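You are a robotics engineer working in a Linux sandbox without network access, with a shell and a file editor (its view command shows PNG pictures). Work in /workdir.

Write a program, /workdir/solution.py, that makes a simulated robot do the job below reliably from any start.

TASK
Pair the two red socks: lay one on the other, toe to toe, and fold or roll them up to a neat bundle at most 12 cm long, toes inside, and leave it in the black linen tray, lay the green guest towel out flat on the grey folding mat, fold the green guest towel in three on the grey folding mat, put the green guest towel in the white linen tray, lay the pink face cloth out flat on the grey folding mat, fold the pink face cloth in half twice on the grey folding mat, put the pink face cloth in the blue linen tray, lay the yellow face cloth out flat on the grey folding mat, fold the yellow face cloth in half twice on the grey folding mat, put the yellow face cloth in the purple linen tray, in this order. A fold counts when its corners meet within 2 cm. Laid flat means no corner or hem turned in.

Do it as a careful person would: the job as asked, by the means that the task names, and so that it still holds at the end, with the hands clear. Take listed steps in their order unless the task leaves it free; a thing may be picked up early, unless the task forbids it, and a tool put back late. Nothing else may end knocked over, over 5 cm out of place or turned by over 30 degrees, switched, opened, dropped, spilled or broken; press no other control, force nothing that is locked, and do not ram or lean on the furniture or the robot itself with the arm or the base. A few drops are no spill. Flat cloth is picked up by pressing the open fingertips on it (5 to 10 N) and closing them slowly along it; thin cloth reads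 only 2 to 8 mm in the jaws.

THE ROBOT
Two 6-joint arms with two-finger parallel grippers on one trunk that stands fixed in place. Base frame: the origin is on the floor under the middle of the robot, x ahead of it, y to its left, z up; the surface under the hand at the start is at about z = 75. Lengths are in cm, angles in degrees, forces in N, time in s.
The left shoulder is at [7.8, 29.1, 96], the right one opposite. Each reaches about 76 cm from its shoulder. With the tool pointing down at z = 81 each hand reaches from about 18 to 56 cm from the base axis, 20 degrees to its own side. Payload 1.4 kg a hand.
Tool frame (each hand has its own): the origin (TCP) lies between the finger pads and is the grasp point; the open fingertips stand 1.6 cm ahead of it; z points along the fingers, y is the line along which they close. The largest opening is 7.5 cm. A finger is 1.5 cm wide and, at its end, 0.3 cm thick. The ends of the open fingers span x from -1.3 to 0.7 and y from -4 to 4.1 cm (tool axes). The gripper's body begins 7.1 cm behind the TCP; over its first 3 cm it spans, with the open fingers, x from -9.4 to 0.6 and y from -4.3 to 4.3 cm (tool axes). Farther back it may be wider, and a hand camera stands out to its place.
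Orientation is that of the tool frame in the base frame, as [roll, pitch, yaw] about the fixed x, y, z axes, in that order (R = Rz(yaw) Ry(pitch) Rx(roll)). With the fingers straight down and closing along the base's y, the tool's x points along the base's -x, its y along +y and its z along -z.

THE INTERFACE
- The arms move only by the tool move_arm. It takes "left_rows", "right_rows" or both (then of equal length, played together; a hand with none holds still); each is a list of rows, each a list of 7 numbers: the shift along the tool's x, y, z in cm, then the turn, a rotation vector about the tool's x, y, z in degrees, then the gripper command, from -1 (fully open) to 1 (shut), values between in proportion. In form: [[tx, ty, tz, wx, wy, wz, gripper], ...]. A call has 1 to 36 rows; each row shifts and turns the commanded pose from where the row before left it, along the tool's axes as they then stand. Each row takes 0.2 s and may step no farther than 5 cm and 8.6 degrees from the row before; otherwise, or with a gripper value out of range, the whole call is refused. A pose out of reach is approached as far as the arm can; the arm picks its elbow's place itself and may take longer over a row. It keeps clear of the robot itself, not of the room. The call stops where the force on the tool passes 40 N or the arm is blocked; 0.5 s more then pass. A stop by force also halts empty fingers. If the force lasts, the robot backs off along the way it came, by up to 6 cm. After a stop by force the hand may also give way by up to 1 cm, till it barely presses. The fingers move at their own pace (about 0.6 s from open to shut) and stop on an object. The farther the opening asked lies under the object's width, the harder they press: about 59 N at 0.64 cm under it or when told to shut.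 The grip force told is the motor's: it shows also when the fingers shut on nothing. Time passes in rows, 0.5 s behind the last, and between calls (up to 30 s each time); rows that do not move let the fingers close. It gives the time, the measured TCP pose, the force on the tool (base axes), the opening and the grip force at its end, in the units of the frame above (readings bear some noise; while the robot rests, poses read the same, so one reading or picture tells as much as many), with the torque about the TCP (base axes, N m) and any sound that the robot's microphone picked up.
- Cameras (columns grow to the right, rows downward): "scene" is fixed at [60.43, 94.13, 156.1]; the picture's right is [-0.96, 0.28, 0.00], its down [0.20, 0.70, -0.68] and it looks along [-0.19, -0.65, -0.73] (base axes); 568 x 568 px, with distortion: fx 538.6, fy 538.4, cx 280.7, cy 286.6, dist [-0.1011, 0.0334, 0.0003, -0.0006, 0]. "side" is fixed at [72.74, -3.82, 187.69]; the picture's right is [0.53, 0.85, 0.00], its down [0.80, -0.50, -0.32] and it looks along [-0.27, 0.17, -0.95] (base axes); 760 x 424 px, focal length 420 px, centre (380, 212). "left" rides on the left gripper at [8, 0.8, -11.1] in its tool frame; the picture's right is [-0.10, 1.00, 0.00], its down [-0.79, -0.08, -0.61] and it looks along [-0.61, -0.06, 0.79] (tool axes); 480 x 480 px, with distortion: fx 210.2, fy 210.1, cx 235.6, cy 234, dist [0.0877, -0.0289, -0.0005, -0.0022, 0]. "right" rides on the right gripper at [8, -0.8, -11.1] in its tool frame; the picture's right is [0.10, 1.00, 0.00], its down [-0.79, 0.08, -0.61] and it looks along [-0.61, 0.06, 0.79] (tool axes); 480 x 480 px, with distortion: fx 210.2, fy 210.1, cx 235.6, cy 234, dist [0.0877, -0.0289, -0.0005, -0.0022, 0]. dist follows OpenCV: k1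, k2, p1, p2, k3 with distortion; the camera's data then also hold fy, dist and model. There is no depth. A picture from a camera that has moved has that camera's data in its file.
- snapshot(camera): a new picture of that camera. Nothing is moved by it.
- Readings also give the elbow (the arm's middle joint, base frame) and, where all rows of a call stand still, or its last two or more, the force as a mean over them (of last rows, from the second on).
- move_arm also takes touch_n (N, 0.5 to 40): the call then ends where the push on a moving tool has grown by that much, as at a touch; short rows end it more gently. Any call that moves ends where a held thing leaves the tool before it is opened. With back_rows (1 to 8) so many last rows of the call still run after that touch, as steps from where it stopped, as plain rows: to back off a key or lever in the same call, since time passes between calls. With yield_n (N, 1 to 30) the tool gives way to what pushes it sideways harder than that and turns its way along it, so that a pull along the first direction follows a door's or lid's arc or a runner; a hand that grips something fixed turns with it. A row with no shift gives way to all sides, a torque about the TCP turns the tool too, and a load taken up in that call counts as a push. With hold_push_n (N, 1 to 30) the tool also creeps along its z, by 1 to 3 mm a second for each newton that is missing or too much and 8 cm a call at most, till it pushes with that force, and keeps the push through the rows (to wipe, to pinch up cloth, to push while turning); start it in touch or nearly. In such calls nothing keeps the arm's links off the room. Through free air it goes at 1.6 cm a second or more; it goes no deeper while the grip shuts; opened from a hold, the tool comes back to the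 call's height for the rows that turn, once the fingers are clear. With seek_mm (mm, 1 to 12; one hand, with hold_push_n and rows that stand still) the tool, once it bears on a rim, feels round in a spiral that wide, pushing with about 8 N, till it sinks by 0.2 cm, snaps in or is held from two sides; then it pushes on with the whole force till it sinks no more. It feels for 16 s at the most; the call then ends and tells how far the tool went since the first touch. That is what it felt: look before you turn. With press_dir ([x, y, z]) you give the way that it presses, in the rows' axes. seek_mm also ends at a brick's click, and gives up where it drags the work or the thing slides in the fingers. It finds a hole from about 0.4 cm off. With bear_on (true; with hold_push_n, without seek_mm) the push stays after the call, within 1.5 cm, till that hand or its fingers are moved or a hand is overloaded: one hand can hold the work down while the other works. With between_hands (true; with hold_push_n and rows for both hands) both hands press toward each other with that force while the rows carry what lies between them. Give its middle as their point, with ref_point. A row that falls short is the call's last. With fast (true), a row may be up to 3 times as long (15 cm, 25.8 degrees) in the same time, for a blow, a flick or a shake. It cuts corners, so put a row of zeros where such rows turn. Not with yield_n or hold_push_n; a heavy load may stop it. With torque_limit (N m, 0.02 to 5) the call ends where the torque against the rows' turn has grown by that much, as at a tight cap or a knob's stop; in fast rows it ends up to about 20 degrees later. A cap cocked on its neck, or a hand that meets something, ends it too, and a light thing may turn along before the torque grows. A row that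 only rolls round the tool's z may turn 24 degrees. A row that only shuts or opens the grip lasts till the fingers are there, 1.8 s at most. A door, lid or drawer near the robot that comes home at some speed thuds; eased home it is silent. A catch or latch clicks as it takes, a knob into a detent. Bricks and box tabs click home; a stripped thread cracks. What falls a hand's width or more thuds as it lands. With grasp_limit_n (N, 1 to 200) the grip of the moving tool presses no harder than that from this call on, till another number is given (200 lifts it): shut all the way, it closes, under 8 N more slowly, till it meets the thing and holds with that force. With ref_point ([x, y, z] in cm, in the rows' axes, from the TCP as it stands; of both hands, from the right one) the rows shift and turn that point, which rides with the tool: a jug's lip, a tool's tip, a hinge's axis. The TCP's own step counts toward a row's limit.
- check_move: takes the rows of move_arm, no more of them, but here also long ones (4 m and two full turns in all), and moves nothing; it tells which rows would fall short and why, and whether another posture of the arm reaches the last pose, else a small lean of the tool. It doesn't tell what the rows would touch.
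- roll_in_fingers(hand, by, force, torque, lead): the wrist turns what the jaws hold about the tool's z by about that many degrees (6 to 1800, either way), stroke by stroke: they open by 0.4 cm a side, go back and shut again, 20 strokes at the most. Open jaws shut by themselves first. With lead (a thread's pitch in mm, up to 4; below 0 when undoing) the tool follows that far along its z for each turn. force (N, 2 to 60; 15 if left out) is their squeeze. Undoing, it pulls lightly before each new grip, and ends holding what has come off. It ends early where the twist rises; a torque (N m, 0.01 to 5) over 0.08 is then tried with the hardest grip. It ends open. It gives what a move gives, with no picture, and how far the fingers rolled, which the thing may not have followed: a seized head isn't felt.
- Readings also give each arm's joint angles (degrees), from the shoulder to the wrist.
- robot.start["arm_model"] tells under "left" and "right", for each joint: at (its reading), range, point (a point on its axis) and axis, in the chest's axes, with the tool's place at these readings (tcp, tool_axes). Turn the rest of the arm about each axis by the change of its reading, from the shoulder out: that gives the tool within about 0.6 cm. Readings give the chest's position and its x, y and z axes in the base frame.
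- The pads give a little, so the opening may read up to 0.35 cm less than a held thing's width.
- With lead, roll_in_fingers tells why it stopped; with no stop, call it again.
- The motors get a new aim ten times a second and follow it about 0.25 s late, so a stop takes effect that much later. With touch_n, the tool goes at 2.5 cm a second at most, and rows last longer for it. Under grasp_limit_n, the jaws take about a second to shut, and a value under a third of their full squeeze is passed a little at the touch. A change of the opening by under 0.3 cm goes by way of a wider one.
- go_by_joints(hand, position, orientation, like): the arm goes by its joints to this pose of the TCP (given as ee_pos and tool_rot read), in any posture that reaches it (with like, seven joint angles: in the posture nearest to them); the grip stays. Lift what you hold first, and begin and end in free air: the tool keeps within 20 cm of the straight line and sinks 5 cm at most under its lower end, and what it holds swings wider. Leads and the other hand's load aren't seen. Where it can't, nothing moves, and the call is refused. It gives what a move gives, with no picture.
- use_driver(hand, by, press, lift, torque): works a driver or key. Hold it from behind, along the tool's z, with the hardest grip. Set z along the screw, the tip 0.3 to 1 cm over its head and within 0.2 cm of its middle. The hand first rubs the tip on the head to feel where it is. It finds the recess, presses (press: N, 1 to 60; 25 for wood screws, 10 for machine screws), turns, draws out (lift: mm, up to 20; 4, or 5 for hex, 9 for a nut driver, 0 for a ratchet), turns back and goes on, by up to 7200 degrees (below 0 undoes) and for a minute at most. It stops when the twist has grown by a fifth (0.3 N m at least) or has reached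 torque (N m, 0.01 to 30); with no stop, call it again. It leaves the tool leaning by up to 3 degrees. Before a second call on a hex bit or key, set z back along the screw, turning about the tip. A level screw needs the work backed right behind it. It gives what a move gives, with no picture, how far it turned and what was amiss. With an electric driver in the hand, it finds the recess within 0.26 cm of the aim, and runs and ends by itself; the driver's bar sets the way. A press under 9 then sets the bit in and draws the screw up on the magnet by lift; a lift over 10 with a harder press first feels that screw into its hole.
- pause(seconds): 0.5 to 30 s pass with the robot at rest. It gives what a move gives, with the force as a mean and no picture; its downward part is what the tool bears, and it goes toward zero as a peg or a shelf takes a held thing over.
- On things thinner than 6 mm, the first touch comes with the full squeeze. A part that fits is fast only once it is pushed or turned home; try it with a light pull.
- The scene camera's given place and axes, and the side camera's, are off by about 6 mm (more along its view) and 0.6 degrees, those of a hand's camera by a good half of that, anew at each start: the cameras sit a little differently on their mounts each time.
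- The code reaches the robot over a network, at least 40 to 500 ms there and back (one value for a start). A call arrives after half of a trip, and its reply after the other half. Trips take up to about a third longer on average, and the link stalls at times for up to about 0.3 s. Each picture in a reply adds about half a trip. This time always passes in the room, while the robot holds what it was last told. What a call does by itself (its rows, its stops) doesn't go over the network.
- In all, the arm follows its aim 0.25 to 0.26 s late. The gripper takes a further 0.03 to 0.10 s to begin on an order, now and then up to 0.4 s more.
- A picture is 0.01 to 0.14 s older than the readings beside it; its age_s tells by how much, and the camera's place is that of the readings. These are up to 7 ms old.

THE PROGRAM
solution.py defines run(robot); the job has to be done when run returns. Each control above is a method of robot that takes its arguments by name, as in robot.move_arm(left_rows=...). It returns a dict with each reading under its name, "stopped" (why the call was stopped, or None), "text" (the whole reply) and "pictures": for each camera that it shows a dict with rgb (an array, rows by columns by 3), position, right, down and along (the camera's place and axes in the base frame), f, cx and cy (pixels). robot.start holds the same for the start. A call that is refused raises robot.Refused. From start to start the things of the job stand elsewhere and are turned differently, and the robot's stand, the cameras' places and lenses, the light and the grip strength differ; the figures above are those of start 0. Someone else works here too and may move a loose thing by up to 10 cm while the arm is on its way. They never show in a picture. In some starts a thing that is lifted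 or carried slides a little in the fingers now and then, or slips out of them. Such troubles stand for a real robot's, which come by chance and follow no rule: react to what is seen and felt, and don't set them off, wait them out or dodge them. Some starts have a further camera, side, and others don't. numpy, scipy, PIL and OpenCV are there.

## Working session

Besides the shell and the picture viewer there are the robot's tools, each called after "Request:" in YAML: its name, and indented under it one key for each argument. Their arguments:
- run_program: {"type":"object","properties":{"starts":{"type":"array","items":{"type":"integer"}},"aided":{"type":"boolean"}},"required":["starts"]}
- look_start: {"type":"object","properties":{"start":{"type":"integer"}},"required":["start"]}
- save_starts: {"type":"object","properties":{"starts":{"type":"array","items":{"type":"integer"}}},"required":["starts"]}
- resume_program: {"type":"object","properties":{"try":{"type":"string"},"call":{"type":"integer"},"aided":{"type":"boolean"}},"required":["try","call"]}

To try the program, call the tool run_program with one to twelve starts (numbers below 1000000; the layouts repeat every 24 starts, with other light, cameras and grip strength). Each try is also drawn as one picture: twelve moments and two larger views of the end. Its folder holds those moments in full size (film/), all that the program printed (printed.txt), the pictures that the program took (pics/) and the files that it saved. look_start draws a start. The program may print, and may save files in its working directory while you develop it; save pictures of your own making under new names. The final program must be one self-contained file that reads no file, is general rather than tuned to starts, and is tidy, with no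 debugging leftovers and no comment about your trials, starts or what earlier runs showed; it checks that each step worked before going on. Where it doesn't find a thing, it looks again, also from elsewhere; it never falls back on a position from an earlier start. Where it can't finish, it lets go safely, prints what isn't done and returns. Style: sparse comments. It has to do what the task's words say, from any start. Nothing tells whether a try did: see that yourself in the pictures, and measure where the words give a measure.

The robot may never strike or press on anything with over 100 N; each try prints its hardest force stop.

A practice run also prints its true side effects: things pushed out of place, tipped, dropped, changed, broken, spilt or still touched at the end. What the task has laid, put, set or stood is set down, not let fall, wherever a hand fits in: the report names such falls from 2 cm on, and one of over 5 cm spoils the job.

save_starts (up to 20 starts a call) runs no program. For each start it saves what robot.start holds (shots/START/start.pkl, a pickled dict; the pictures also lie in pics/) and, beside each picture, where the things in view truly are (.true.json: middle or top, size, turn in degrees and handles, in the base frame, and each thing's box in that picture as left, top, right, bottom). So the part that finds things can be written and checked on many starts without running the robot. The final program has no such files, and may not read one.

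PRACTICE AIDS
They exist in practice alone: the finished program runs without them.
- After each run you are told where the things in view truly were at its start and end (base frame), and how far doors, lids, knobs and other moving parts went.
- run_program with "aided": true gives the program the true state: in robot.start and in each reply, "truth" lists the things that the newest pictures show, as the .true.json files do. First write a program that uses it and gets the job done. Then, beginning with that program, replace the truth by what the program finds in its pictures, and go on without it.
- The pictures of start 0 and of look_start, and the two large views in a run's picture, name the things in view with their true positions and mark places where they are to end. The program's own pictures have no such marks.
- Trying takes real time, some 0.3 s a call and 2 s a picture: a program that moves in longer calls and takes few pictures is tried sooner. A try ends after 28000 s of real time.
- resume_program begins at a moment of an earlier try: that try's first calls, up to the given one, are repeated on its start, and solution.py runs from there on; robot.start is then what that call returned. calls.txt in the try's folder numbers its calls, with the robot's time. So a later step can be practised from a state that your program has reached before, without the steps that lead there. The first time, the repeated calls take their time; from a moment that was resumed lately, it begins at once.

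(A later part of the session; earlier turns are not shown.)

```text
truly, at the end (base frame, cm): linen sock top [64.7, 34.2, 75.4], turned -98.0 degrees; red sock middle [64.0, 33.5, 77.8], its own corners (two of the hem, then the upper outer ends) [[63.4, 32.9, 77.0], [60.5, 36.5, 80.6], [61.3, 35.7, 75.6], [62.3, 30.1, 75.5]], the middle of its top edge [61.3, 30.3, 77.5], 32% lying open; red sock middle [64.6, 32.9, 77.5], its own corners (two of the hem, then the upper outer ends) [[61.6, 33.6, 76.7], [60.0, 34.5, 79.0], [61.4, 35.5, 76.1], [62.2, 30.4, 76.5]], the middle of its top edge [64.2, 30.4, 76.7], 28% lying open; green guest towel middle [33.1, 34.0, 76.4], its own corners [[21.1, 27.9, 77.6], [45.9, 29.5, 78.3], [45.4, 39.8, 76.5], [21.2, 38.9, 77.4]], 35% lying open; grey folding mat top [34.0, 2.2, 75.3], turned 90.0 degrees; linen towel top [32.9, 33.9, 75.4], turned -90.0 degrees; pink face cloth middle [24.1, 53.3, 76.7], its own corners [[18.0, 48.6, 78.6], [17.6, 49.8, 75.7], [18.4, 47.2, 75.7], [18.1, 47.1, 76.7]], 28% lying open; linen pink top [23.9, 53.1, 75.4], turned -89.0 degrees; yellow face cloth middle [42.6, 51.5, 76.7], its own corners [[35.7, 46.5, 75.7], [37.1, 48.4, 78.2], [37.1, 46.1, 77.3], [35.9, 45.7, 77.5]], 29% lying open; linen yellow top [42.9, 51.9, 75.4], turned -91.0 degrees; blue linen tray middle [23.9, 53.1, 76.5], turned -89.0 degrees; white linen tray middle [32.9, 33.9, 76.5], turned -90.0 degrees; address label middle [37.5, 68.0, 82.5], turned -90.0 degrees; purple linen tray middle [42.9, 51.9, 76.5], turned -91.0 degrees; label feeder middle [40.1, 68.0, 78.7], turned -90.0 degrees
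truly, parts that move: light switch rocker turns from -7 (shut) to 7 (open) degrees: -7 at the start, -7 to -7 on the way, -7 at the end; brown carton back wall turns from 90 (shut) to 0 (open) degrees: 178 at the start, 178 to 178 on the way, 178 at the end; brown carton right wall turns from 90 (shut) to 0 (open) degrees: 2 at the start, 2 to 2 on the way, 2 at the end

start 231: the program ran to its end; ended at 299 s after 126 calls; force stops 0; side effects: none; picture: runs/043_start231/film.png
truly, at the start (base frame, cm): linen sock top [68.3, 43.5, 75.4], turned -123.0 degrees; red sock middle [26.4, 9.6, 75.7], its own corners (two of the hem, then the upper outer ends) [[19.8, -3.4, 75.8], [32.7, 7.4, 75.8], [29.0, 24.6, 75.8], [23.5, 23.0, 76.0]], the middle of its top edge [25.3, 6.9, 75.4], 100% lying open; red sock middle [42.3, 16.6, 75.7], its own corners (two of the hem, then the upper outer ends) [[35.7, 3.6, 75.8], [48.5, 14.4, 75.8], [44.9, 31.5, 75.9], [39.4, 30.0, 76.0]], the middle of its top edge [41.2, 13.9, 75.4], 100% lying open; green guest towel middle [61.4, 17.9, 77.0], its own corners [[63.2, 26.3, 75.3], [71.1, 19.2, 75.8], [55.5, 7.4, 75.4], [49.4, 24.8, 75.6]], 32% lying open; grey folding mat top [34.0, 12.2, 75.3], turned 90.0 degrees; linen towel top [33.0, 43.7, 75.4], turned -90.0 degrees; pink face cloth middle [34.2, -20.8, 77.0], its own corners [[27.7, -14.5, 76.2], [31.1, -22.3, 75.3], [27.7, -30.3, 75.3], [31.5, -13.0, 76.1]], 30% lying open; linen pink top [25.4, 61.5, 75.4], turned -90.0 degrees; yellow face cloth middle [58.3, -7.7, 76.7], its own corners [[67.3, -4.3, 76.6], [64.0, -13.1, 75.8], [57.0, -20.0, 75.3], [61.9, 1.4, 75.3]], 33% lying open; linen yellow top [44.0, 61.4, 75.4], turned -90.0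 degrees; white linen tray middle [33.0, 43.7, 76.5], turned -90.0 degrees
truly, at the end (base frame, cm): linen sock top [68.3, 43.5, 75.4], turned -123.0 degrees; red sock middle [27.5, 12.7, 76.3], its own corners (two of the hem, then the upper outer ends) [[24.6, 2.3, 75.7], [31.4, 9.4, 76.2], [31.4, 21.6, 78.2], [28.2, 21.1, 78.1]], the middle of its top edge [24.7, 11.3, 76.1], 74% lying open; red sock middle [30.8, 17.8, 76.3], its own corners (two of the hem, then the upper outer ends) [[31.5, 23.8, 76.9], [37.1, 20.4, 75.6], [29.7, 5.0, 76.1], [25.4, 7.1, 75.8]], the middle of its top edge [30.2, 22.4, 75.6], 75% lying open; green guest towel middle [61.4, 17.9, 77.0], its own corners [[63.2, 26.3, 75.3], [71.1, 19.2, 75.8], [55.5, 7.4, 75.4], [49.4, 24.8, 75.6]], 32% lying open; grey folding mat top [34.0, 12.2, 75.3], turned 90.0 degrees; linen towel top [33.0, 43.7, 75.4], turned -90.0 degrees; pink face cloth middle [34.2, -20.5, 76.8], its own corners [[27.4, -14.8, 76.0], [31.1, -22.3, 75.3], [27.7, -30.3, 75.3], [33.8, -10.5, 75.7]], 32% lying open; linen pink top [25.4, 61.5, 75.4], turned -90.0 degrees; yellow face cloth middle [58.3, -7.7, 76.7], its own corners [[67.3, -4.3, 76.6], [64.0, -13.1, 75.8], [57.0, -20.0, 75.3], [61.9, 1.4, 75.3]], 33% lying open; linen yellow top [44.0, 61.4, 75.4], turned -90.0 degrees; blue linen tray middle [25.4, 61.5, 76.5], turned -90.0 degrees; white linen tray middle [33.0, 43.7, 76.5], turned -90.0 degrees; purple linen tray middle [44.0, 61.4, 76.5], turned -90.0 degrees; address label middle [37.5, 78.0, 82.5], turned -90.0 degrees; label feeder middle [40.1, 78.0, 78.7], turned -90.0 degrees
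Stopped: the red socks won't make a neat bundle. Not done: pairing the red socks and leaving them in the black tray; folding the green guest towel and putting it in the white tray; folding the pink face cloth and putting it in the blue tray; folding the yellow face cloth and putting it in the purple tray.

start 232: the program ran to its end; ended at 2005 s after 784 calls; force stops 1, the hardest at 41 N; side effects: none; picture: runs/043_start232/film.png
truly, at the start (base frame, cm): linen sock top [66.3, 42.6, 75.4], turned 124.0 degrees; red sock middle [27.6, -8.7, 75.7], its own corners (two of the hem, then the upper outer ends) [[19.6, -20.8, 75.8], [33.6, -11.5, 75.8], [31.9, 6.0, 75.8], [26.2, 5.0, 76.0]], the middle of its top edge [26.3, -11.2, 75.4], 100% lying open; red sock middle [43.4, -8.2, 75.7], its own corners (two of the hem, then the upper outer ends) [[37.3, -21.5, 75.8], [49.8, -10.1, 75.8], [45.4, 6.9, 75.9], [40.0, 5.1, 76.0]], the middle of its top edge [42.5, -10.9, 75.4], 100% lying open; green guest towel middle [64.5, 1.5, 77.7], its own corners [[69.2, 9.3, 75.3], [72.5, -1.4, 75.8], [53.2, -5.1, 75.4], [68.7, 4.9, 81.3]], 23% lying open; grey folding mat top [34.0, -7.8, 75.3], turned 90.0 degrees; linen towel top [33.0, 23.7, 75.4], turned -90.0 degrees; pink face cloth middle [41.8, -40.5, 77.2], its own corners [[33.2, -37.1, 76.5], [38.3, -42.6, 75.3], [46.6, -40.2, 78.2], [37.6, -31.3, 76.0]], 24% lying open; linen pink top [25.3, 41.8, 75.4], turned -88.0 degrees; yellow face cloth middle [59.6, -30.9, 76.8], its own corners [[69.8, -32.5, 77.9], [65.7, -37.1, 75.3], [50.9, -41.5, 75.5], [64.3, -24.2, 76.4]], 34% lying open; linen yellow top [44.0, 41.4, 75.4], turned -90.0 degrees; white linen tray middle [33.0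, 23.7, 76.5], turned -90.0 degrees; blue linen tray middle [25.3, 41.8, 76.5], turned -88.0 degrees; purple linen tray middle [44.0, 41.4, 76.5], turned -90.0 degrees
truly, at the end (base frame, cm): linen sock top [66.3, 42.6, 75.4], turned 124.0 degrees; red sock middle [69.4, 42.1, 77.3], its own corners (two of the hem, then the upper outer ends) [[70.8, 40.7, 76.7], [65.3, 45.0, 79.9], [65.5, 43.9, 75.6], [66.4, 38.3, 75.9]], the middle of its top edge [67.4, 39.8, 76.7], 32% lying open; red sock middle [69.3, 42.0, 77.1], its own corners (two of the hem, then the upper outer ends) [[65.5, 42.0, 77.2], [64.9, 43.7, 79.1], [65.0, 43.7, 76.2], [66.4, 39.3, 76.4]], the middle of its top edge [69.8, 40.1, 77.6], 27% lying open; green guest towel middle [32.7, 23.0, 76.3], its own corners [[21.8, 29.7, 77.9], [45.4, 27.0, 78.4], [45.0, 16.6, 76.5], [19.4, 19.2, 76.6]], 34% lying open; grey folding mat top [34.0, -7.8, 75.3], turned 90.0 degrees; linen towel top [32.8, 24.0, 75.4], turned -91.0 degrees; pink face cloth middle [25.5, 41.6, 76.7], its own corners [[19.1, 37.3, 77.7], [20.2, 35.4, 76.1], [21.4, 34.4, 76.7], [20.3, 35.3, 77.7]], 29% lying open; linen pink top [25.3, 41.8, 75.4], turned -88.0 degrees; yellow face cloth middle [35.5, -11.5, 76.4], its own corners [[38.4, -26.1, 75.6], [45.6, -15.1, 75.9], [34.5, 6.2, 75.6], [31.4, -15.5, 75.6]], 53% lying open; linen yellow top [44.0, 41.4, 75.4], turned -90.0 degrees; blue linen tray middle [25.3, 41.8, 76.5], turned -88.0 degrees; address label middle [37.5, 58.0, 82.5], turned -90.0 degrees; label feeder middle [40.1, 58.0, 78.7], turned -90.0 degrees; purple linen tray middle [44.0, 41.4, 76.5], turned -90.0 degrees; white linen tray middle [32.8, 24.0, 76.5], turned -91.0 degrees; red tape gun middle [35.3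, 72.9, 77.9], turned 2.0 degrees
truly, parts that move: light switch rocker turns from -7 (shut) to 7 (open) degrees: -7 at the start, -7 to -7 on the way, -7 at the end
The pink face cloth is in its tray, but its corners don't meet as they should.
Stopped: the time has run out over the yellow face cloth. Not done: folding the yellow face cloth and putting it in the purple tray.

start 234: the program ran to its end; ended at 305 s after 147 calls; force stops 3, the hardest at 40 N; side effects: wash sock0 is still touched; picture: runs/043_start234/film.png
truly, at the start (base frame, cm): linen sock top [63.3, 36.0, 75.4], turned -4.0 degrees; red sock middle [26.7, 4.4, 75.7], its own corners (two of the hem, then the upper outer ends) [[18.1, -7.4, 75.8], [32.5, 1.2, 75.8], [31.7, 18.7, 75.8], [26.0, 18.1, 76.0]], the middle of its top edge [25.2, 1.9, 75.4], 100% lying open; red sock middle [43.9, 3.7, 75.7], its own corners (two of the hem, then the upper outer ends) [[38.1, -9.6, 75.8], [50.3, 1.9, 75.8], [45.7, 18.8, 75.8], [40.3, 17.0, 76.0]], the middle of its top edge [43.0, 1.0, 75.4], 100% lying open; green guest towel middle [61.9, 12.3, 77.7], its own corners [[62.3, 18.9, 75.3], [70.3, 13.4, 75.8], [54.6, 1.3, 75.4], [64.0, 17.0, 80.9]], 23% lying open; grey folding mat top [34.0, 2.2, 75.3], turned 90.0 degrees; linen towel top [33.0, 33.7, 75.4], turned -90.0 degrees; pink face cloth middle [34.5, -30.9, 77.2], its own corners [[30.6, -22.5, 76.1], [31.2, -31.4, 75.3], [28.7, -37.0, 80.0], [34.2, -21.0, 75.4]], 28% lying open; linen pink top [24.0, 53.1, 75.4], turned -87.0 degrees; yellow face cloth middle [60.0, -20.8, 76.9], its own corners [[68.8, -15.9, 77.3], [68.0, -23.4, 75.5], [60.4, -33.7, 76.9], [60.7, -12.7, 75.3]], 32% lying open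; linen yellow top [44.0, 51.4, 75.4], turned -90.0 degrees; white linen tray middle [33.0, 33.7, 76.5], turned -90.0 degrees; blue linen tray middle [24.0, 53.1, 76.5], turned -87.0 degrees; purple linen tray middle [44.0, 51.4, 76.5], turned -90.0 degrees
truly, at the end (base frame, cm): linen sock top [63.3, 36.0, 75.4], turned -4.0 degrees; red sock middle [23.7, 47.0, 86.5], its own corners (two of the hem, then the upper outer ends) [[24.5, 50.0, 81.2], [24.2, 46.9, 95.3], [27.7, 46.5, 78.2], [23.6, 44.3, 77.8]], the middle of its top edge [20.8, 47.7, 89.7], 20% lying open; red sock middle [42.3, -9.3, 76.6], its own corners (two of the hem, then the upper outer ends) [[35.6, -9.1, 75.8], [46.9, -9.6, 75.8], [43.2, -1.4, 76.0], [44.3, -3.9, 75.5]], the middle of its top edge [43.3, -13.3, 77.0], 47% lying open; green guest towel middle [60.8, 12.2, 77.0], its own corners [[62.4, 18.9, 75.3], [70.3, 13.4, 75.8], [54.6, 1.3, 75.4], [49.4, 19.2, 75.6]], 30% lying open; grey folding mat top [34.0, 2.2, 75.3], turned 90.0 degrees; linen towel top [33.0, 33.7, 75.4], turned -90.0 degrees; pink face cloth middle [34.5, -30.9, 77.2], its own corners [[30.6, -22.5, 76.1], [31.2, -31.4, 75.3], [28.7, -37.0, 80.0], [34.2, -21.0, 75.4]], 28% lying open; linen pink top [24.0, 53.1, 75.4], turned -87.0 degrees; yellow face cloth middle [60.0, -20.8, 76.9], its own corners [[68.8, -15.9, 77.3], [68.0, -23.4, 75.5], [60.4, -33.7, 76.9], [60.7, -12.7, 75.3]], 32% lying open; linen yellow top [44.0, 51.4, 75.4], turned -90.0 degrees; blue linen tray middle [24.0, 53.1, 76.5], turned -87.0 degrees; white linen tray middle [33.0, 33.7, 76.5], turned -90.0 degrees; address label middle [37.5, 68.0, 82.5], turned -90.0 degrees; purple linen tray middle [44.0, 51.4, 76.5], turned -90.0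 degrees; label feeder middle [40.1, 68.0, 78.7], turned -90.0 degrees; red tape gun middle [35.3, 82.9, 77.9], turned 2.0 degrees
truly, parts that move: light switch rocker turns from -7 (shut) to 7 (open) degrees: -7 at the start, -7 to -7 on the way, -7 at the end
Stopped: the red socks won't make a neat bundle. Not done: pairing the red socks and leaving them in the black tray; folding the green guest towel and putting it in the white tray; folding the pink face cloth and putting it in the blue tray; folding the yellow face cloth and putting it in the purple tray.

start 236: the program ran to its end; ended at 656 s after 285 calls; force stops 0; side effects: none; picture: runs/043_start236/film.png
truly, at the start (base frame, cm): linen sock top [66.9, 56.5, 75.4], turned -131.0 degrees; red sock middle [26.0, 10.7, 75.7], its own corners (two of the hem, then the upper outer ends) [[19.7, -2.5, 75.8], [32.3, 8.7, 75.8], [28.3, 25.7, 75.9], [22.8, 24.1, 76.0]], the middle of its top edge [25.0, 8.0, 75.4], 100% lying open; red sock middle [43.2, 13.5, 75.7], its own corners (two of the hem, then the upper outer ends) [[37.9, 0.0, 75.8], [49.7, 12.0, 75.8], [44.4, 28.7, 75.8], [39.1, 26.6, 76.0]], the middle of its top edge [42.4, 10.8, 75.4], 100% lying open; green guest towel middle [62.1, 22.2, 77.2], its own corners [[61.2, 32.7, 75.3], [70.6, 26.3, 75.9], [58.0, 11.5, 75.3], [61.0, 26.8, 81.9]], 26% lying open; grey folding mat top [34.0, 12.2, 75.3], turned 90.0 degrees; linen towel top [32.3, 43.2, 75.4], turned -88.0 degrees; pink face cloth middle [38.2, -20.6, 77.2], its own corners [[29.8, -17.6, 76.4], [35.0, -23.3, 75.3], [40.0, -20.0, 80.0], [34.0, -11.5, 75.6]], 25% lying open; linen pink top [23.1, 63.6, 75.4], turned 83.0 degrees; yellow face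 cloth middle [62.1, -5.3, 77.0], its own corners [[72.0, -6.5, 77.5], [66.6, -12.1, 75.3], [54.0, -16.1, 76.3], [67.7, 1.2, 75.5]], 32% lying open; linen yellow top [44.0, 61.4, 75.4], turned -90.0 degrees; white linen tray middle [32.3, 43.2, 76.5], turned -88.0 degrees
truly, at the end (base frame, cm): linen sock top [66.9, 56.5, 75.4], turned -131.0 degrees; red sock middle [65.9, 55.6, 77.3], its own corners (two of the hem, then the upper outer ends) [[68.2, 55.7, 76.7], [62.1, 57.5, 79.5], [61.8, 56.9, 76.1], [64.0, 52.1, 75.5]], the middle of its top edge [64.7, 51.5, 77.7], 34% lying open; red sock middle [66.5, 55.3, 77.2], its own corners (two of the hem, then the upper outer ends) [[65.3, 55.2, 77.3], [61.5, 55.8, 78.4], [62.4, 56.6, 76.2], [64.7, 51.8, 75.9]], the middle of its top edge [66.4, 52.6, 76.5], 30% lying open; green guest towel middle [32.4, 44.1, 76.3], its own corners [[19.1, 39.7, 76.6], [43.4, 38.7, 77.4], [45.1, 48.7, 77.1], [19.9, 49.8, 78.2]], 35% lying open; grey folding mat top [34.0, 12.2, 75.3], turned 90.0 degrees; linen towel top [32.2, 43.5, 75.4], turned -89.0 degrees; pink face cloth middle [22.5, 63.3, 76.7], its own corners [[17.0, 58.1, 76.9], [16.8, 60.1, 78.0], [15.2, 58.9, 75.7], [15.5, 57.7, 76.5]], 28% lying open; linen pink top [23.1, 63.6, 75.4], turned 83.0 degrees; yellow face cloth middle [44.2, 60.4, 76.8], its own corners [[47.8, 54.2, 77.5], [49.1, 54.5, 76.9], [49.1, 54.1, 76.3], [50.3, 54.2, 75.7]], 26% lying open; linen yellow top [44.0, 61.4, 75.4], turned -90.0 degrees; white linen tray middle [32.2, 43.5, 76.5], turned -89.0 degrees; blue linen tray middle [23.1, 63.6, 76.5], turned 83.0 degrees; purple linen tray middle [44.0, 61.4, 76.5], turned -90.0 degrees; address label middle [37.5, 78.0, 82.5], turned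 -90.0 degrees; label feeder middle [40.1, 78.0, 78.7], turned -90.0 degrees
truly, parts that move: light switch rocker turns from -7 (shut) to 7 (open) degrees: -7 at the start, -7 to -7 on the way, -7 at the end

start 239: the program ran to its end; ended at 1320 s after 505 calls; force stops 0; side effects: none; picture: runs/043_start239/film.png
truly, at the start (base frame, cm): linen sock top [69.4, 36.8, 75.4], turned -100.0 degrees; red sock middle [26.6, 0.8, 75.7], its own corners (two of the hem, then the upper outer ends) [[18.2, -11.1, 75.8], [32.5, -2.2, 75.8], [31.4, 15.2, 75.8], [25.7, 14.5, 76.0]], the middle of its top edge [25.2, -1.7, 75.4], 100% lying open; red sock middle [43.4, 3.4, 75.7], its own corners (two of the hem, then the upper outer ends) [[37.0, -9.6, 75.8], [49.7, 1.4, 75.8], [45.7, 18.5, 75.9], [40.2, 16.8, 76.0]], the middle of its top edge [42.4, 0.7, 75.4], 100% lying open; green guest towel middle [62.4, 8.6, 77.1], its own corners [[61.3, 17.0, 75.3], [71.4, 12.4, 76.0], [58.5, -2.8, 75.4], [51.3, 14.1, 75.3]], 29% lying open; grey folding mat top [34.0, 2.2, 75.3], turned 90.0 degrees; linen towel top [33.0, 33.7, 75.4], turned -90.0 degrees; pink face cloth middle [32.0, -29.7, 77.1], its own corners [[24.9, -24.5, 76.3], [29.1, -31.8, 75.3], [26.6, -36.3, 79.6], [28.4, -21.5, 76.6]], 26% lying open; linen pink top [24.6, 52.6, 75.4], turned -91.0 degrees; yellow face cloth middle [59.9, -21.4, 76.5], its own corners [[70.0, -18.4, 76.8], [67.5, -25.4, 75.6], [56.6, -33.6, 75.3], [64.1, -13.3, 75.3]], 38% lying open; linen yellow top [50.2, 52.2, 75.4], turned 0.0 degrees; white linen tray middle [33.0, 33.7, 76.5], turned -90.0 degrees; blue linen tray middle [24.6, 52.6, 76.5], turned -91.0 degrees
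truly, at the end (base frame, cm): linen sock top [69.4, 36.8, 75.4], turned -100.0 degrees; red sock middle [69.6, 35.8, 77.3], its own corners (two of the hem, then the upper outer ends) [[68.7, 33.3, 76.6], [66.0, 39.0, 80.5], [65.2, 36.7, 75.9], [66.7, 31.6, 75.8]], the middle of its top edge [68.2, 34.4, 76.7], 33% lying open; red sock middle [69.4, 35.9, 77.2], its own corners (two of the hem, then the upper outer ends) [[65.0, 36.4, 77.3], [65.8, 38.6, 79.5], [65.0, 36.8, 76.2], [66.1, 31.9, 77.0]], the middle of its top edge [69.9, 34.4, 77.8], 30% lying open; green guest towel middle [33.2, 34.3, 76.6], its own corners [[21.6, 27.3, 76.2], [46.8, 29.7, 78.0], [45.0, 39.7, 77.9], [20.7, 37.6, 77.7]], 34% lying open; grey folding mat top [34.0, 2.2, 75.3], turned 90.0 degrees; linen towel top [33.0, 33.7, 75.4], turned -90.0 degrees; pink face cloth middle [24.8, 53.1, 76.7], its own corners [[18.2, 49.6, 76.0], [20.1, 47.1, 77.5], [18.8, 47.6, 76.9], [19.2, 46.0, 75.7]], 28% lying open; linen pink top [24.6, 52.6, 75.4], turned -91.0 degrees; yellow face cloth middle [50.1, 52.3, 76.7], its own corners [[56.3, 45.9, 76.1], [53.8, 46.4, 77.7], [55.1, 46.6, 77.3], [56.8, 47.0, 77.3]], 28% lying open; linen yellow top [50.2, 52.2, 75.4], turned 0.0 degrees; blue linen tray middle [24.6, 52.6, 76.5], turned -91.0 degrees; white linen tray middle [33.0, 33.7, 76.5], turned -90.0 degrees; address label middle [37.5, 68.0, 82.5], turned -90.0 degrees; label feeder middle [40.1, 68.0, 78.7], turned -90.0 degrees; purple linen tray middle [50.2, 52.2, 76.5], turned 0.0 degrees; red tape gun middle [35.3, 82.9, 77.9], turned 2.0 degrees
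truly, parts that move: light switch rocker turns from -7 (shut) to 7 (open) degrees: -7 at the start, -7 to -7 on the way, -7 at the end; brown carton back bottom flap turns from 90 (shut) to 0 (open) degrees: 0 at the start, 0 to 0 on the way, 0 at the end; brown carton right bottom flap turns from 90 (shut) to 0 (open) degrees: -0 at the start, -0 to -0 on the way, -0 at the end; brown carton right wall turns from 90 (shut) to 0 (open) degrees: 2 at the start, 2 to 2 on the way, 2 at the end
```

```bash
cd /workdir; ls runs/043_start222 runs/043_start222/pics | head -20; for s in 222 227 231 234; do echo == $s; cut -c1-170 runs/043_start$s/calls.txt | grep -v snapshot | head -5; done; ls -la --time-style=full-iso runs/043_start*/film.png
```

```text
runs/043_start222:
calls.txt
film
film.png
pics
printed.txt
solution.py

runs/043_start222/pics:
000_left.json
000_left.png
000_right.json
000_right.png
000_scene.json
000_scene.png
000_side.json
000_side.png
002_left.json
002_left.png
005_left.json
== 222
1 3.9 s move_arm
3 8.2 s move_arm
6 9.9 s move_arm
7 14.4 s move_arm
8 18.5 s move_arm
== 227
1 4.2 s move_arm
3 7.5 s move_arm
5 9.2 s move_arm
6 13.4 s move_arm
7 18.5 s move_arm
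== 231
1 4.4 s move_arm
3 6.8 s move_arm
5 11.8 s move_arm
8 13.6 s move_arm
9 17.8 s move_arm
== 234
1 4.2 s move_arm
3 6.5 s move_arm
5 10.9 s move_arm
8 12.5 s move_arm
9 16.8 s move_arm
-rw-r--r-- 1 agent agent 1114527 1970-01-01 00:00:00.000000000 +0000 runs/043_start219/film.png
-rw-r--r-- 1 agent agent 1024041 1970-01-01 00:00:00.000000000 +0000 runs/043_start222/film.png
-rw-r--r-- 1 agent agent 1069712 1970-01-01 00:00:00.000000000 +0000 runs/043_start223/film.png
-rw-r--r-- 1 agent agent 1017021 1970-01-01 00:00:00.000000000 +0000 runs/043_start224/film.png
-rw-r--r-- 1 agent agent 1002613 1970-01-01 00:00:00.000000000 +0000 runs/043_start226/film.png
-rw-r--r-- 1 agent agent  997623 1970-01-01 00:00:00.000000000 +0000 runs/043_start227/film.png
-rw-r--r-- 1 agent agent 1041338 1970-01-01 00:00:00.000000000 +0000 runs/043_start229/film.png
-rw-r--r-- 1 agent agent 1043163 1970-01-01 00:00:00.000000000 +0000 runs/043_start231/film.png
-rw-r--r-- 1 agent agent 1175769 1970-01-01 00:00:00.000000000 +0000 runs/043_start232/film.png
-rw-r--r-- 1 agent agent 1030986 1970-01-01 00:00:00.000000000 +0000 runs/043_start234/film.png
-rw-r--r-- 1 agent agent 1003719 1970-01-01 00:00:00.000000000 +0000 runs/043_start236/film.png
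-rw-r--r-- 1 agent agent 1158261 1970-01-01 00:00:00.000000000 +0000 runs/043_start239/film.png
```

View /workdir/runs/043_start222/film.png

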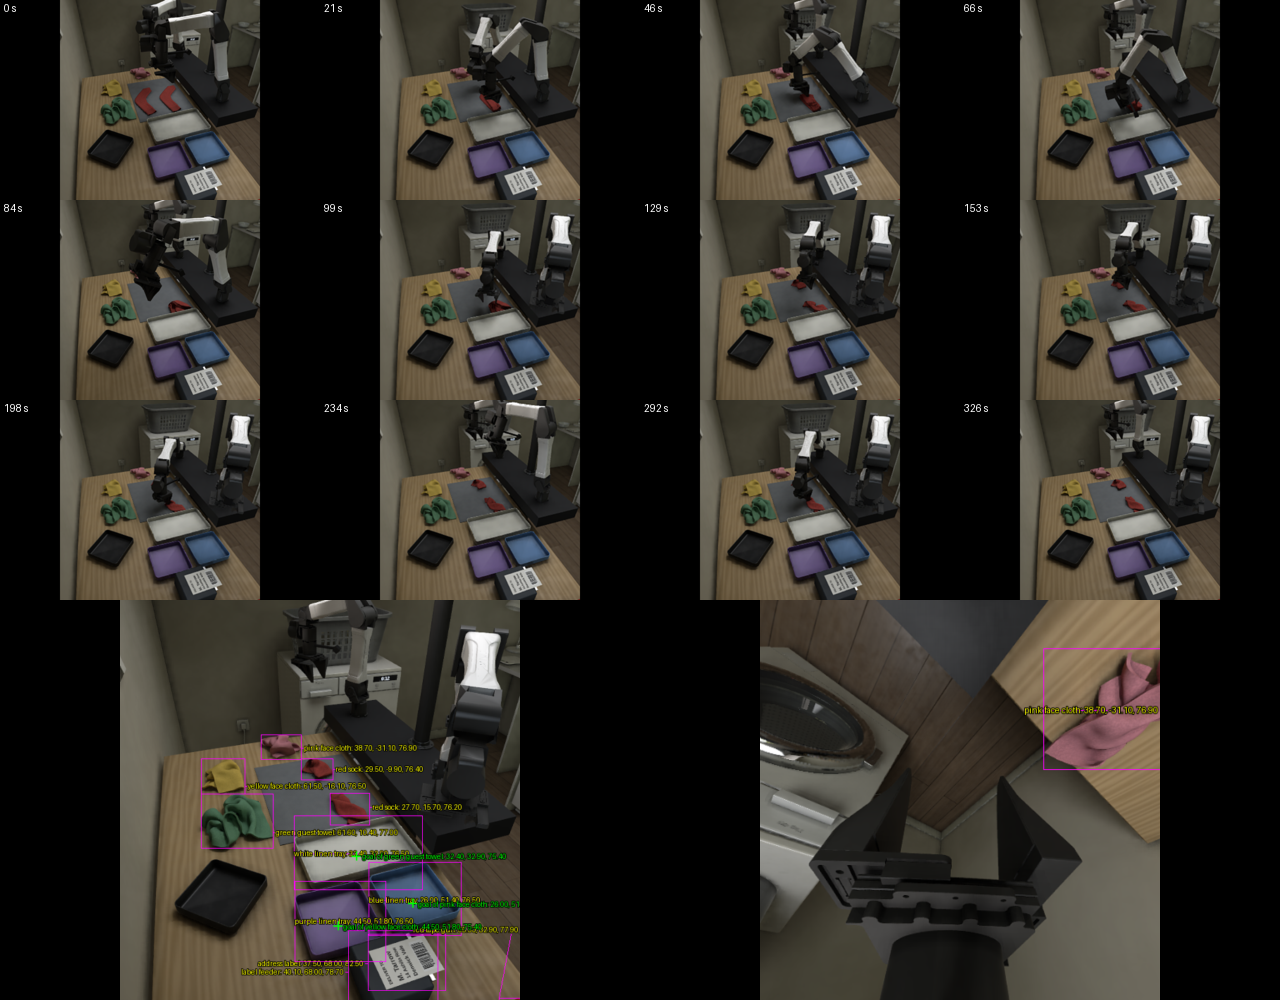

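View /workdir/runs/043_start227/film.png

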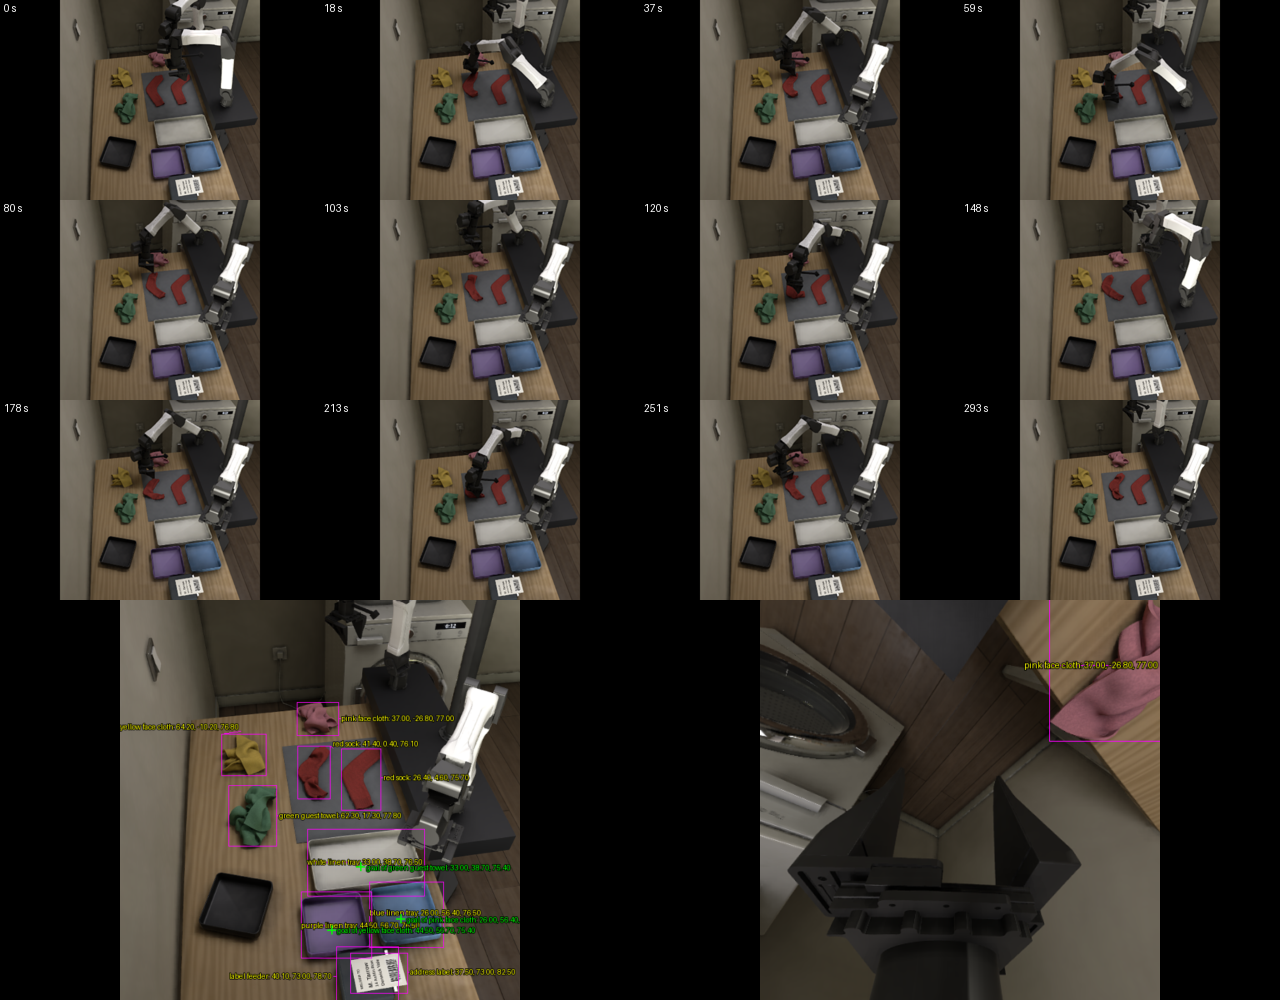

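View /workdir/runs/043_start231/film.png

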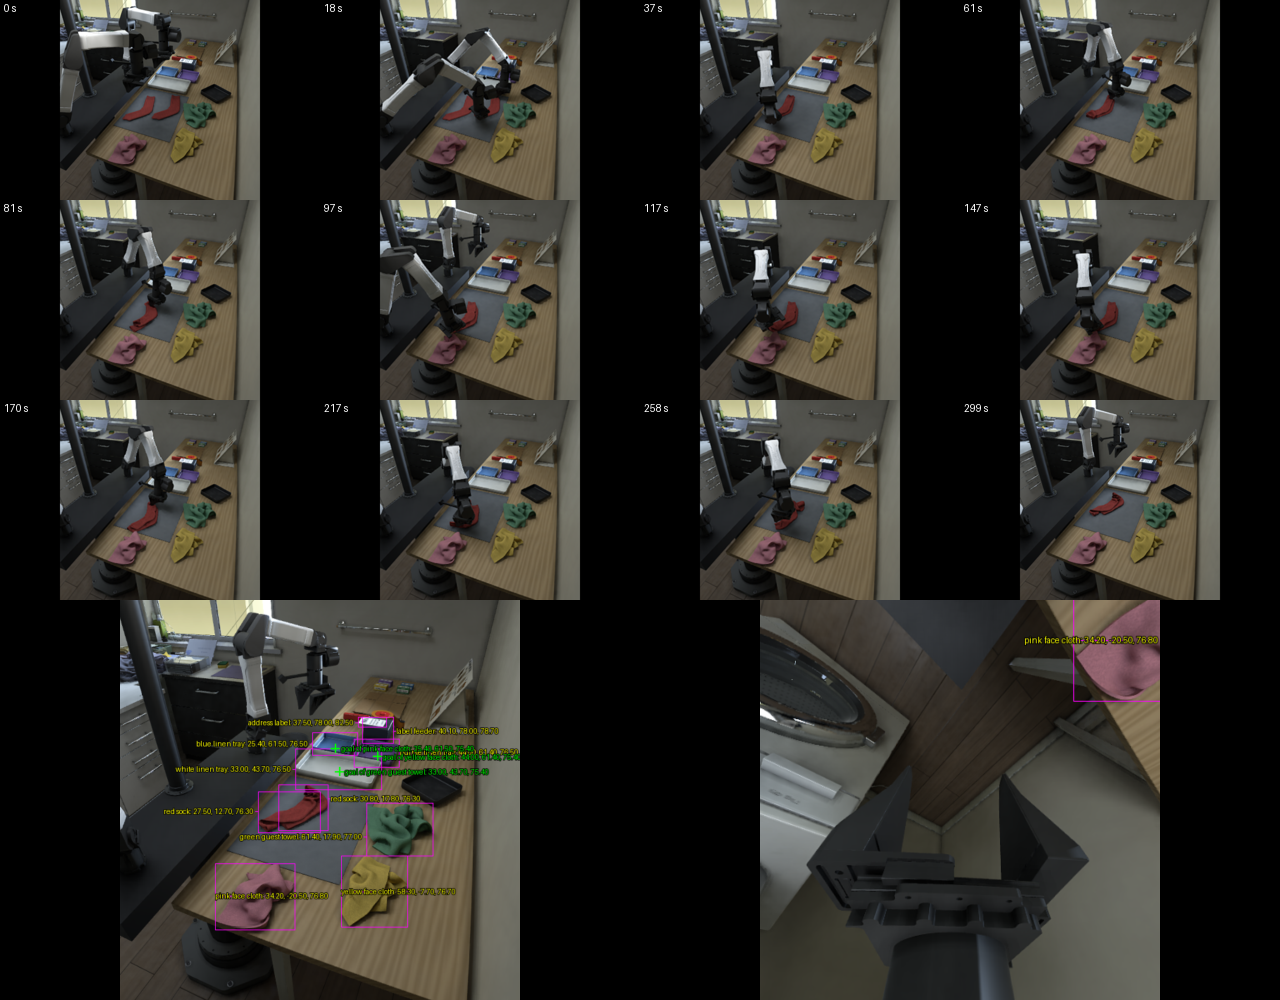

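View /workdir/runs/043_start234/film.png

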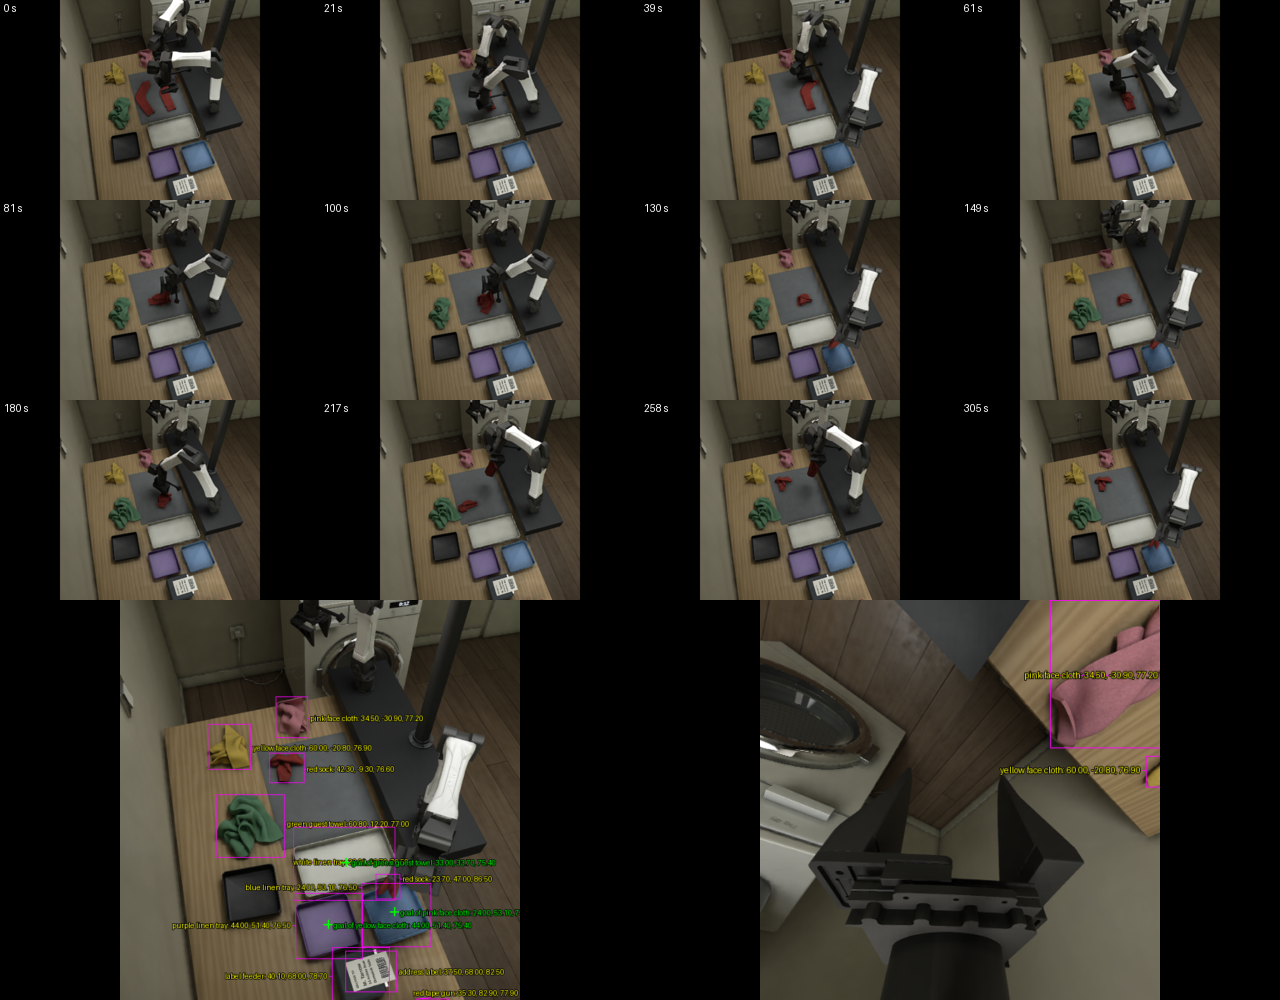

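```bash
cd /workdir; cat > /tmp/mont.py <<'EOF'
import sys,glob,os,cv2,numpy as np
s,lo,hi=sys.argv[1],int(sys.argv[2]),int(sys.argv[3]); T={int(l.split()[0]):l.split()[1] for l in open(f'/workdir/runs/043_start{s}/calls.txt') if l[0].isdigit()}
F=[f for f in sorted(glob.glob(f'/workdir/runs/043_start{s}/pics/*.png')) if lo<=int(os.path.basename(f)[:3])<=hi][:20]
ims=[]
for f in F:
    im=cv2.resize(cv2.imread(f),(320,320)); im=np.clip(im*1.4,0,255).astype(np.uint8); n=os.path.basename(f)[:-4]; cv2.putText(im,n+' '+T.get(int(n[:3]),''),(4,16),0,0.55,(0,255,255),2); ims.append(im)
while len(ims)%5: ims.append(ims[0]*0)
cv2.imwrite(f'/tmp/m{s}.png',np.vstack([np.hstack(ims[i:i+5]) for i in range(0,len(ims),5)]))
EOF
python3 /tmp/mont.py 227 1 42; python3 /tmp/mont.py 231 1 50; python3 /tmp/mont.py 222 10 52; python3 /tmp/mont.py 234 10 72; for s in 227 231 222 234; do echo == $s; head -60 runs/043_start$s/calls.txt | sed 's/ s move_arm/M/; s/ s snapshot/S/' | tr '\n' ';' | cut -c1-900; echo; done
```

```text
== 227
1 4.2M;2 4.3S;3 7.5M;4 7.6S;5 9.2M;6 13.4M;7 18.5M;8 21.0M;9 23.9M;10 24.0S;11 28.2M;12 28.4S;13 30.6M;14 30.8S;15 32.3M;16 36.6M;17 41.0M;18 43.5M;19 48.4M;20 48.5S;21 52.7M;22 52.8S;23 56.9M;24 57.0S;25 58.7M;26 63.1M;27 68.2M;28 70.7M;29 73.5M;30 73.6S;31 77.9M;32 78.0S;33 80.3M;34 80.4S;35 82.3M;36 87.1M;37 91.8M;38 94.2M;39 99.1M;40 99.2S;41 103.4M;42 103.5S;43 105.8M;44 105.9S;45 107.5M;46 112.2M;47 117.3M;48 119.8M;49 124.7M;50 124.8S;51 129.0M;52 129.2S;53 130.7M;54 135.3M;55 140.3M;56 142.8M;57 147.6M;58 147.8S;59 150.2M;60 150.3S;

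== 231
1 4.4M;2 4.5S;3 6.8M;4 6.9S;5 11.8M;6 11.9S;7 12.1S;8 13.6M;9 17.8M;10 21.6M;11 24.1M;12 27.9M;13 28.0S;14 30.3M;15 30.4S;16 32.1M;17 36.9M;18 38.2M;19 40.6M;20 43.0M;21 43.1S;22 46.8M;23 46.9S;24 50.2M;25 50.3S;26 52.0M;27 52.1S;28 54.9M;29 55.0S;30 56.6M;31 61.3M;32 66.9M;33 69.3M;34 71.9M;35 72.0S;36 74.3M;37 74.4S;38 76.0M;39 80.8M;40 86.4M;41 88.8M;42 91.4M;43 91.5S;44 95.4M;45 95.5S;46 97.0M;47 104.6M;48 107.6M;49 110.4M;50 112.2M;51 112.3S;52 117.3M;53 117.3S;54 119.1M;55 126.7M;56 130.0M;57 132.6M;58 134.4M;59 134.4S;60 137.0M;

== 222
1 3.9M;2 4.0S;3 8.2M;4 8.3S;5 8.5S;6 9.9M;7 14.4M;8 18.5M;9 20.9M;10 24.5M;11 24.5S;12 27.3M;13 27.3S;14 29.0M;15 34.0M;16 37.2M;17 39.8M;18 41.8M;19 41.8S;20 44.2M;21 44.3S;22 45.8M;23 50.7M;24 53.4M;25 56.0M;26 57.7M;27 57.8S;28 60.5M;29 60.6S;30 64.5M;31 64.6S;32 66.1M;33 72.1M;34 73.9M;35 76.7M;36 76.8S;37 76.9S;38 79.4M;39 81.8M;40 84.2M;41 84.2S;42 84.4S;43 87.0M;44 87.1S;45 90.8M;46 90.9S;47 93.9M;48 94.0S;49 99.4M;50 99.4S;51 101.0M;52 105.0M;53 109.9M;54 112.3M;55 116.2M;56 116.3S;57 121.5M;58 121.5S;59 123.1M;60 127.2M;

== 234
1 4.2M;2 4.2S;3 6.5M;4 6.6S;5 10.9M;6 10.9S;7 11.1S;8 12.5M;9 16.8M;10 21.0M;11 23.6M;12 27.4M;13 27.5S;14 31.6M;15 31.7S;16 33.5M;17 39.0M;18 41.8M;19 45.2M;20 47.0M;21 47.0S;22 51.3M;23 51.4S;24 54.4M;25 54.5S;26 55.9M;27 60.5M;28 62.9M;29 65.8M;30 67.6M;31 67.7S;32 69.5M;33 69.6S;34 73.7M;35 73.8S;36 77.1M;37 77.2S;38 81.1M;39 81.2S;40 82.9M;41 85.1M;42 87.8M;43 87.9S;44 90.0M;45 90.0S;46 94.5M;47 94.6S;48 99.8M;49 99.9S;50 101.5M;51 103.7M;52 106.3M;53 106.3S;54 108.2M;55 108.3S;56 110.2M;57 110.2S;58 114.0M;59 114.1S;60 115.8M;
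```

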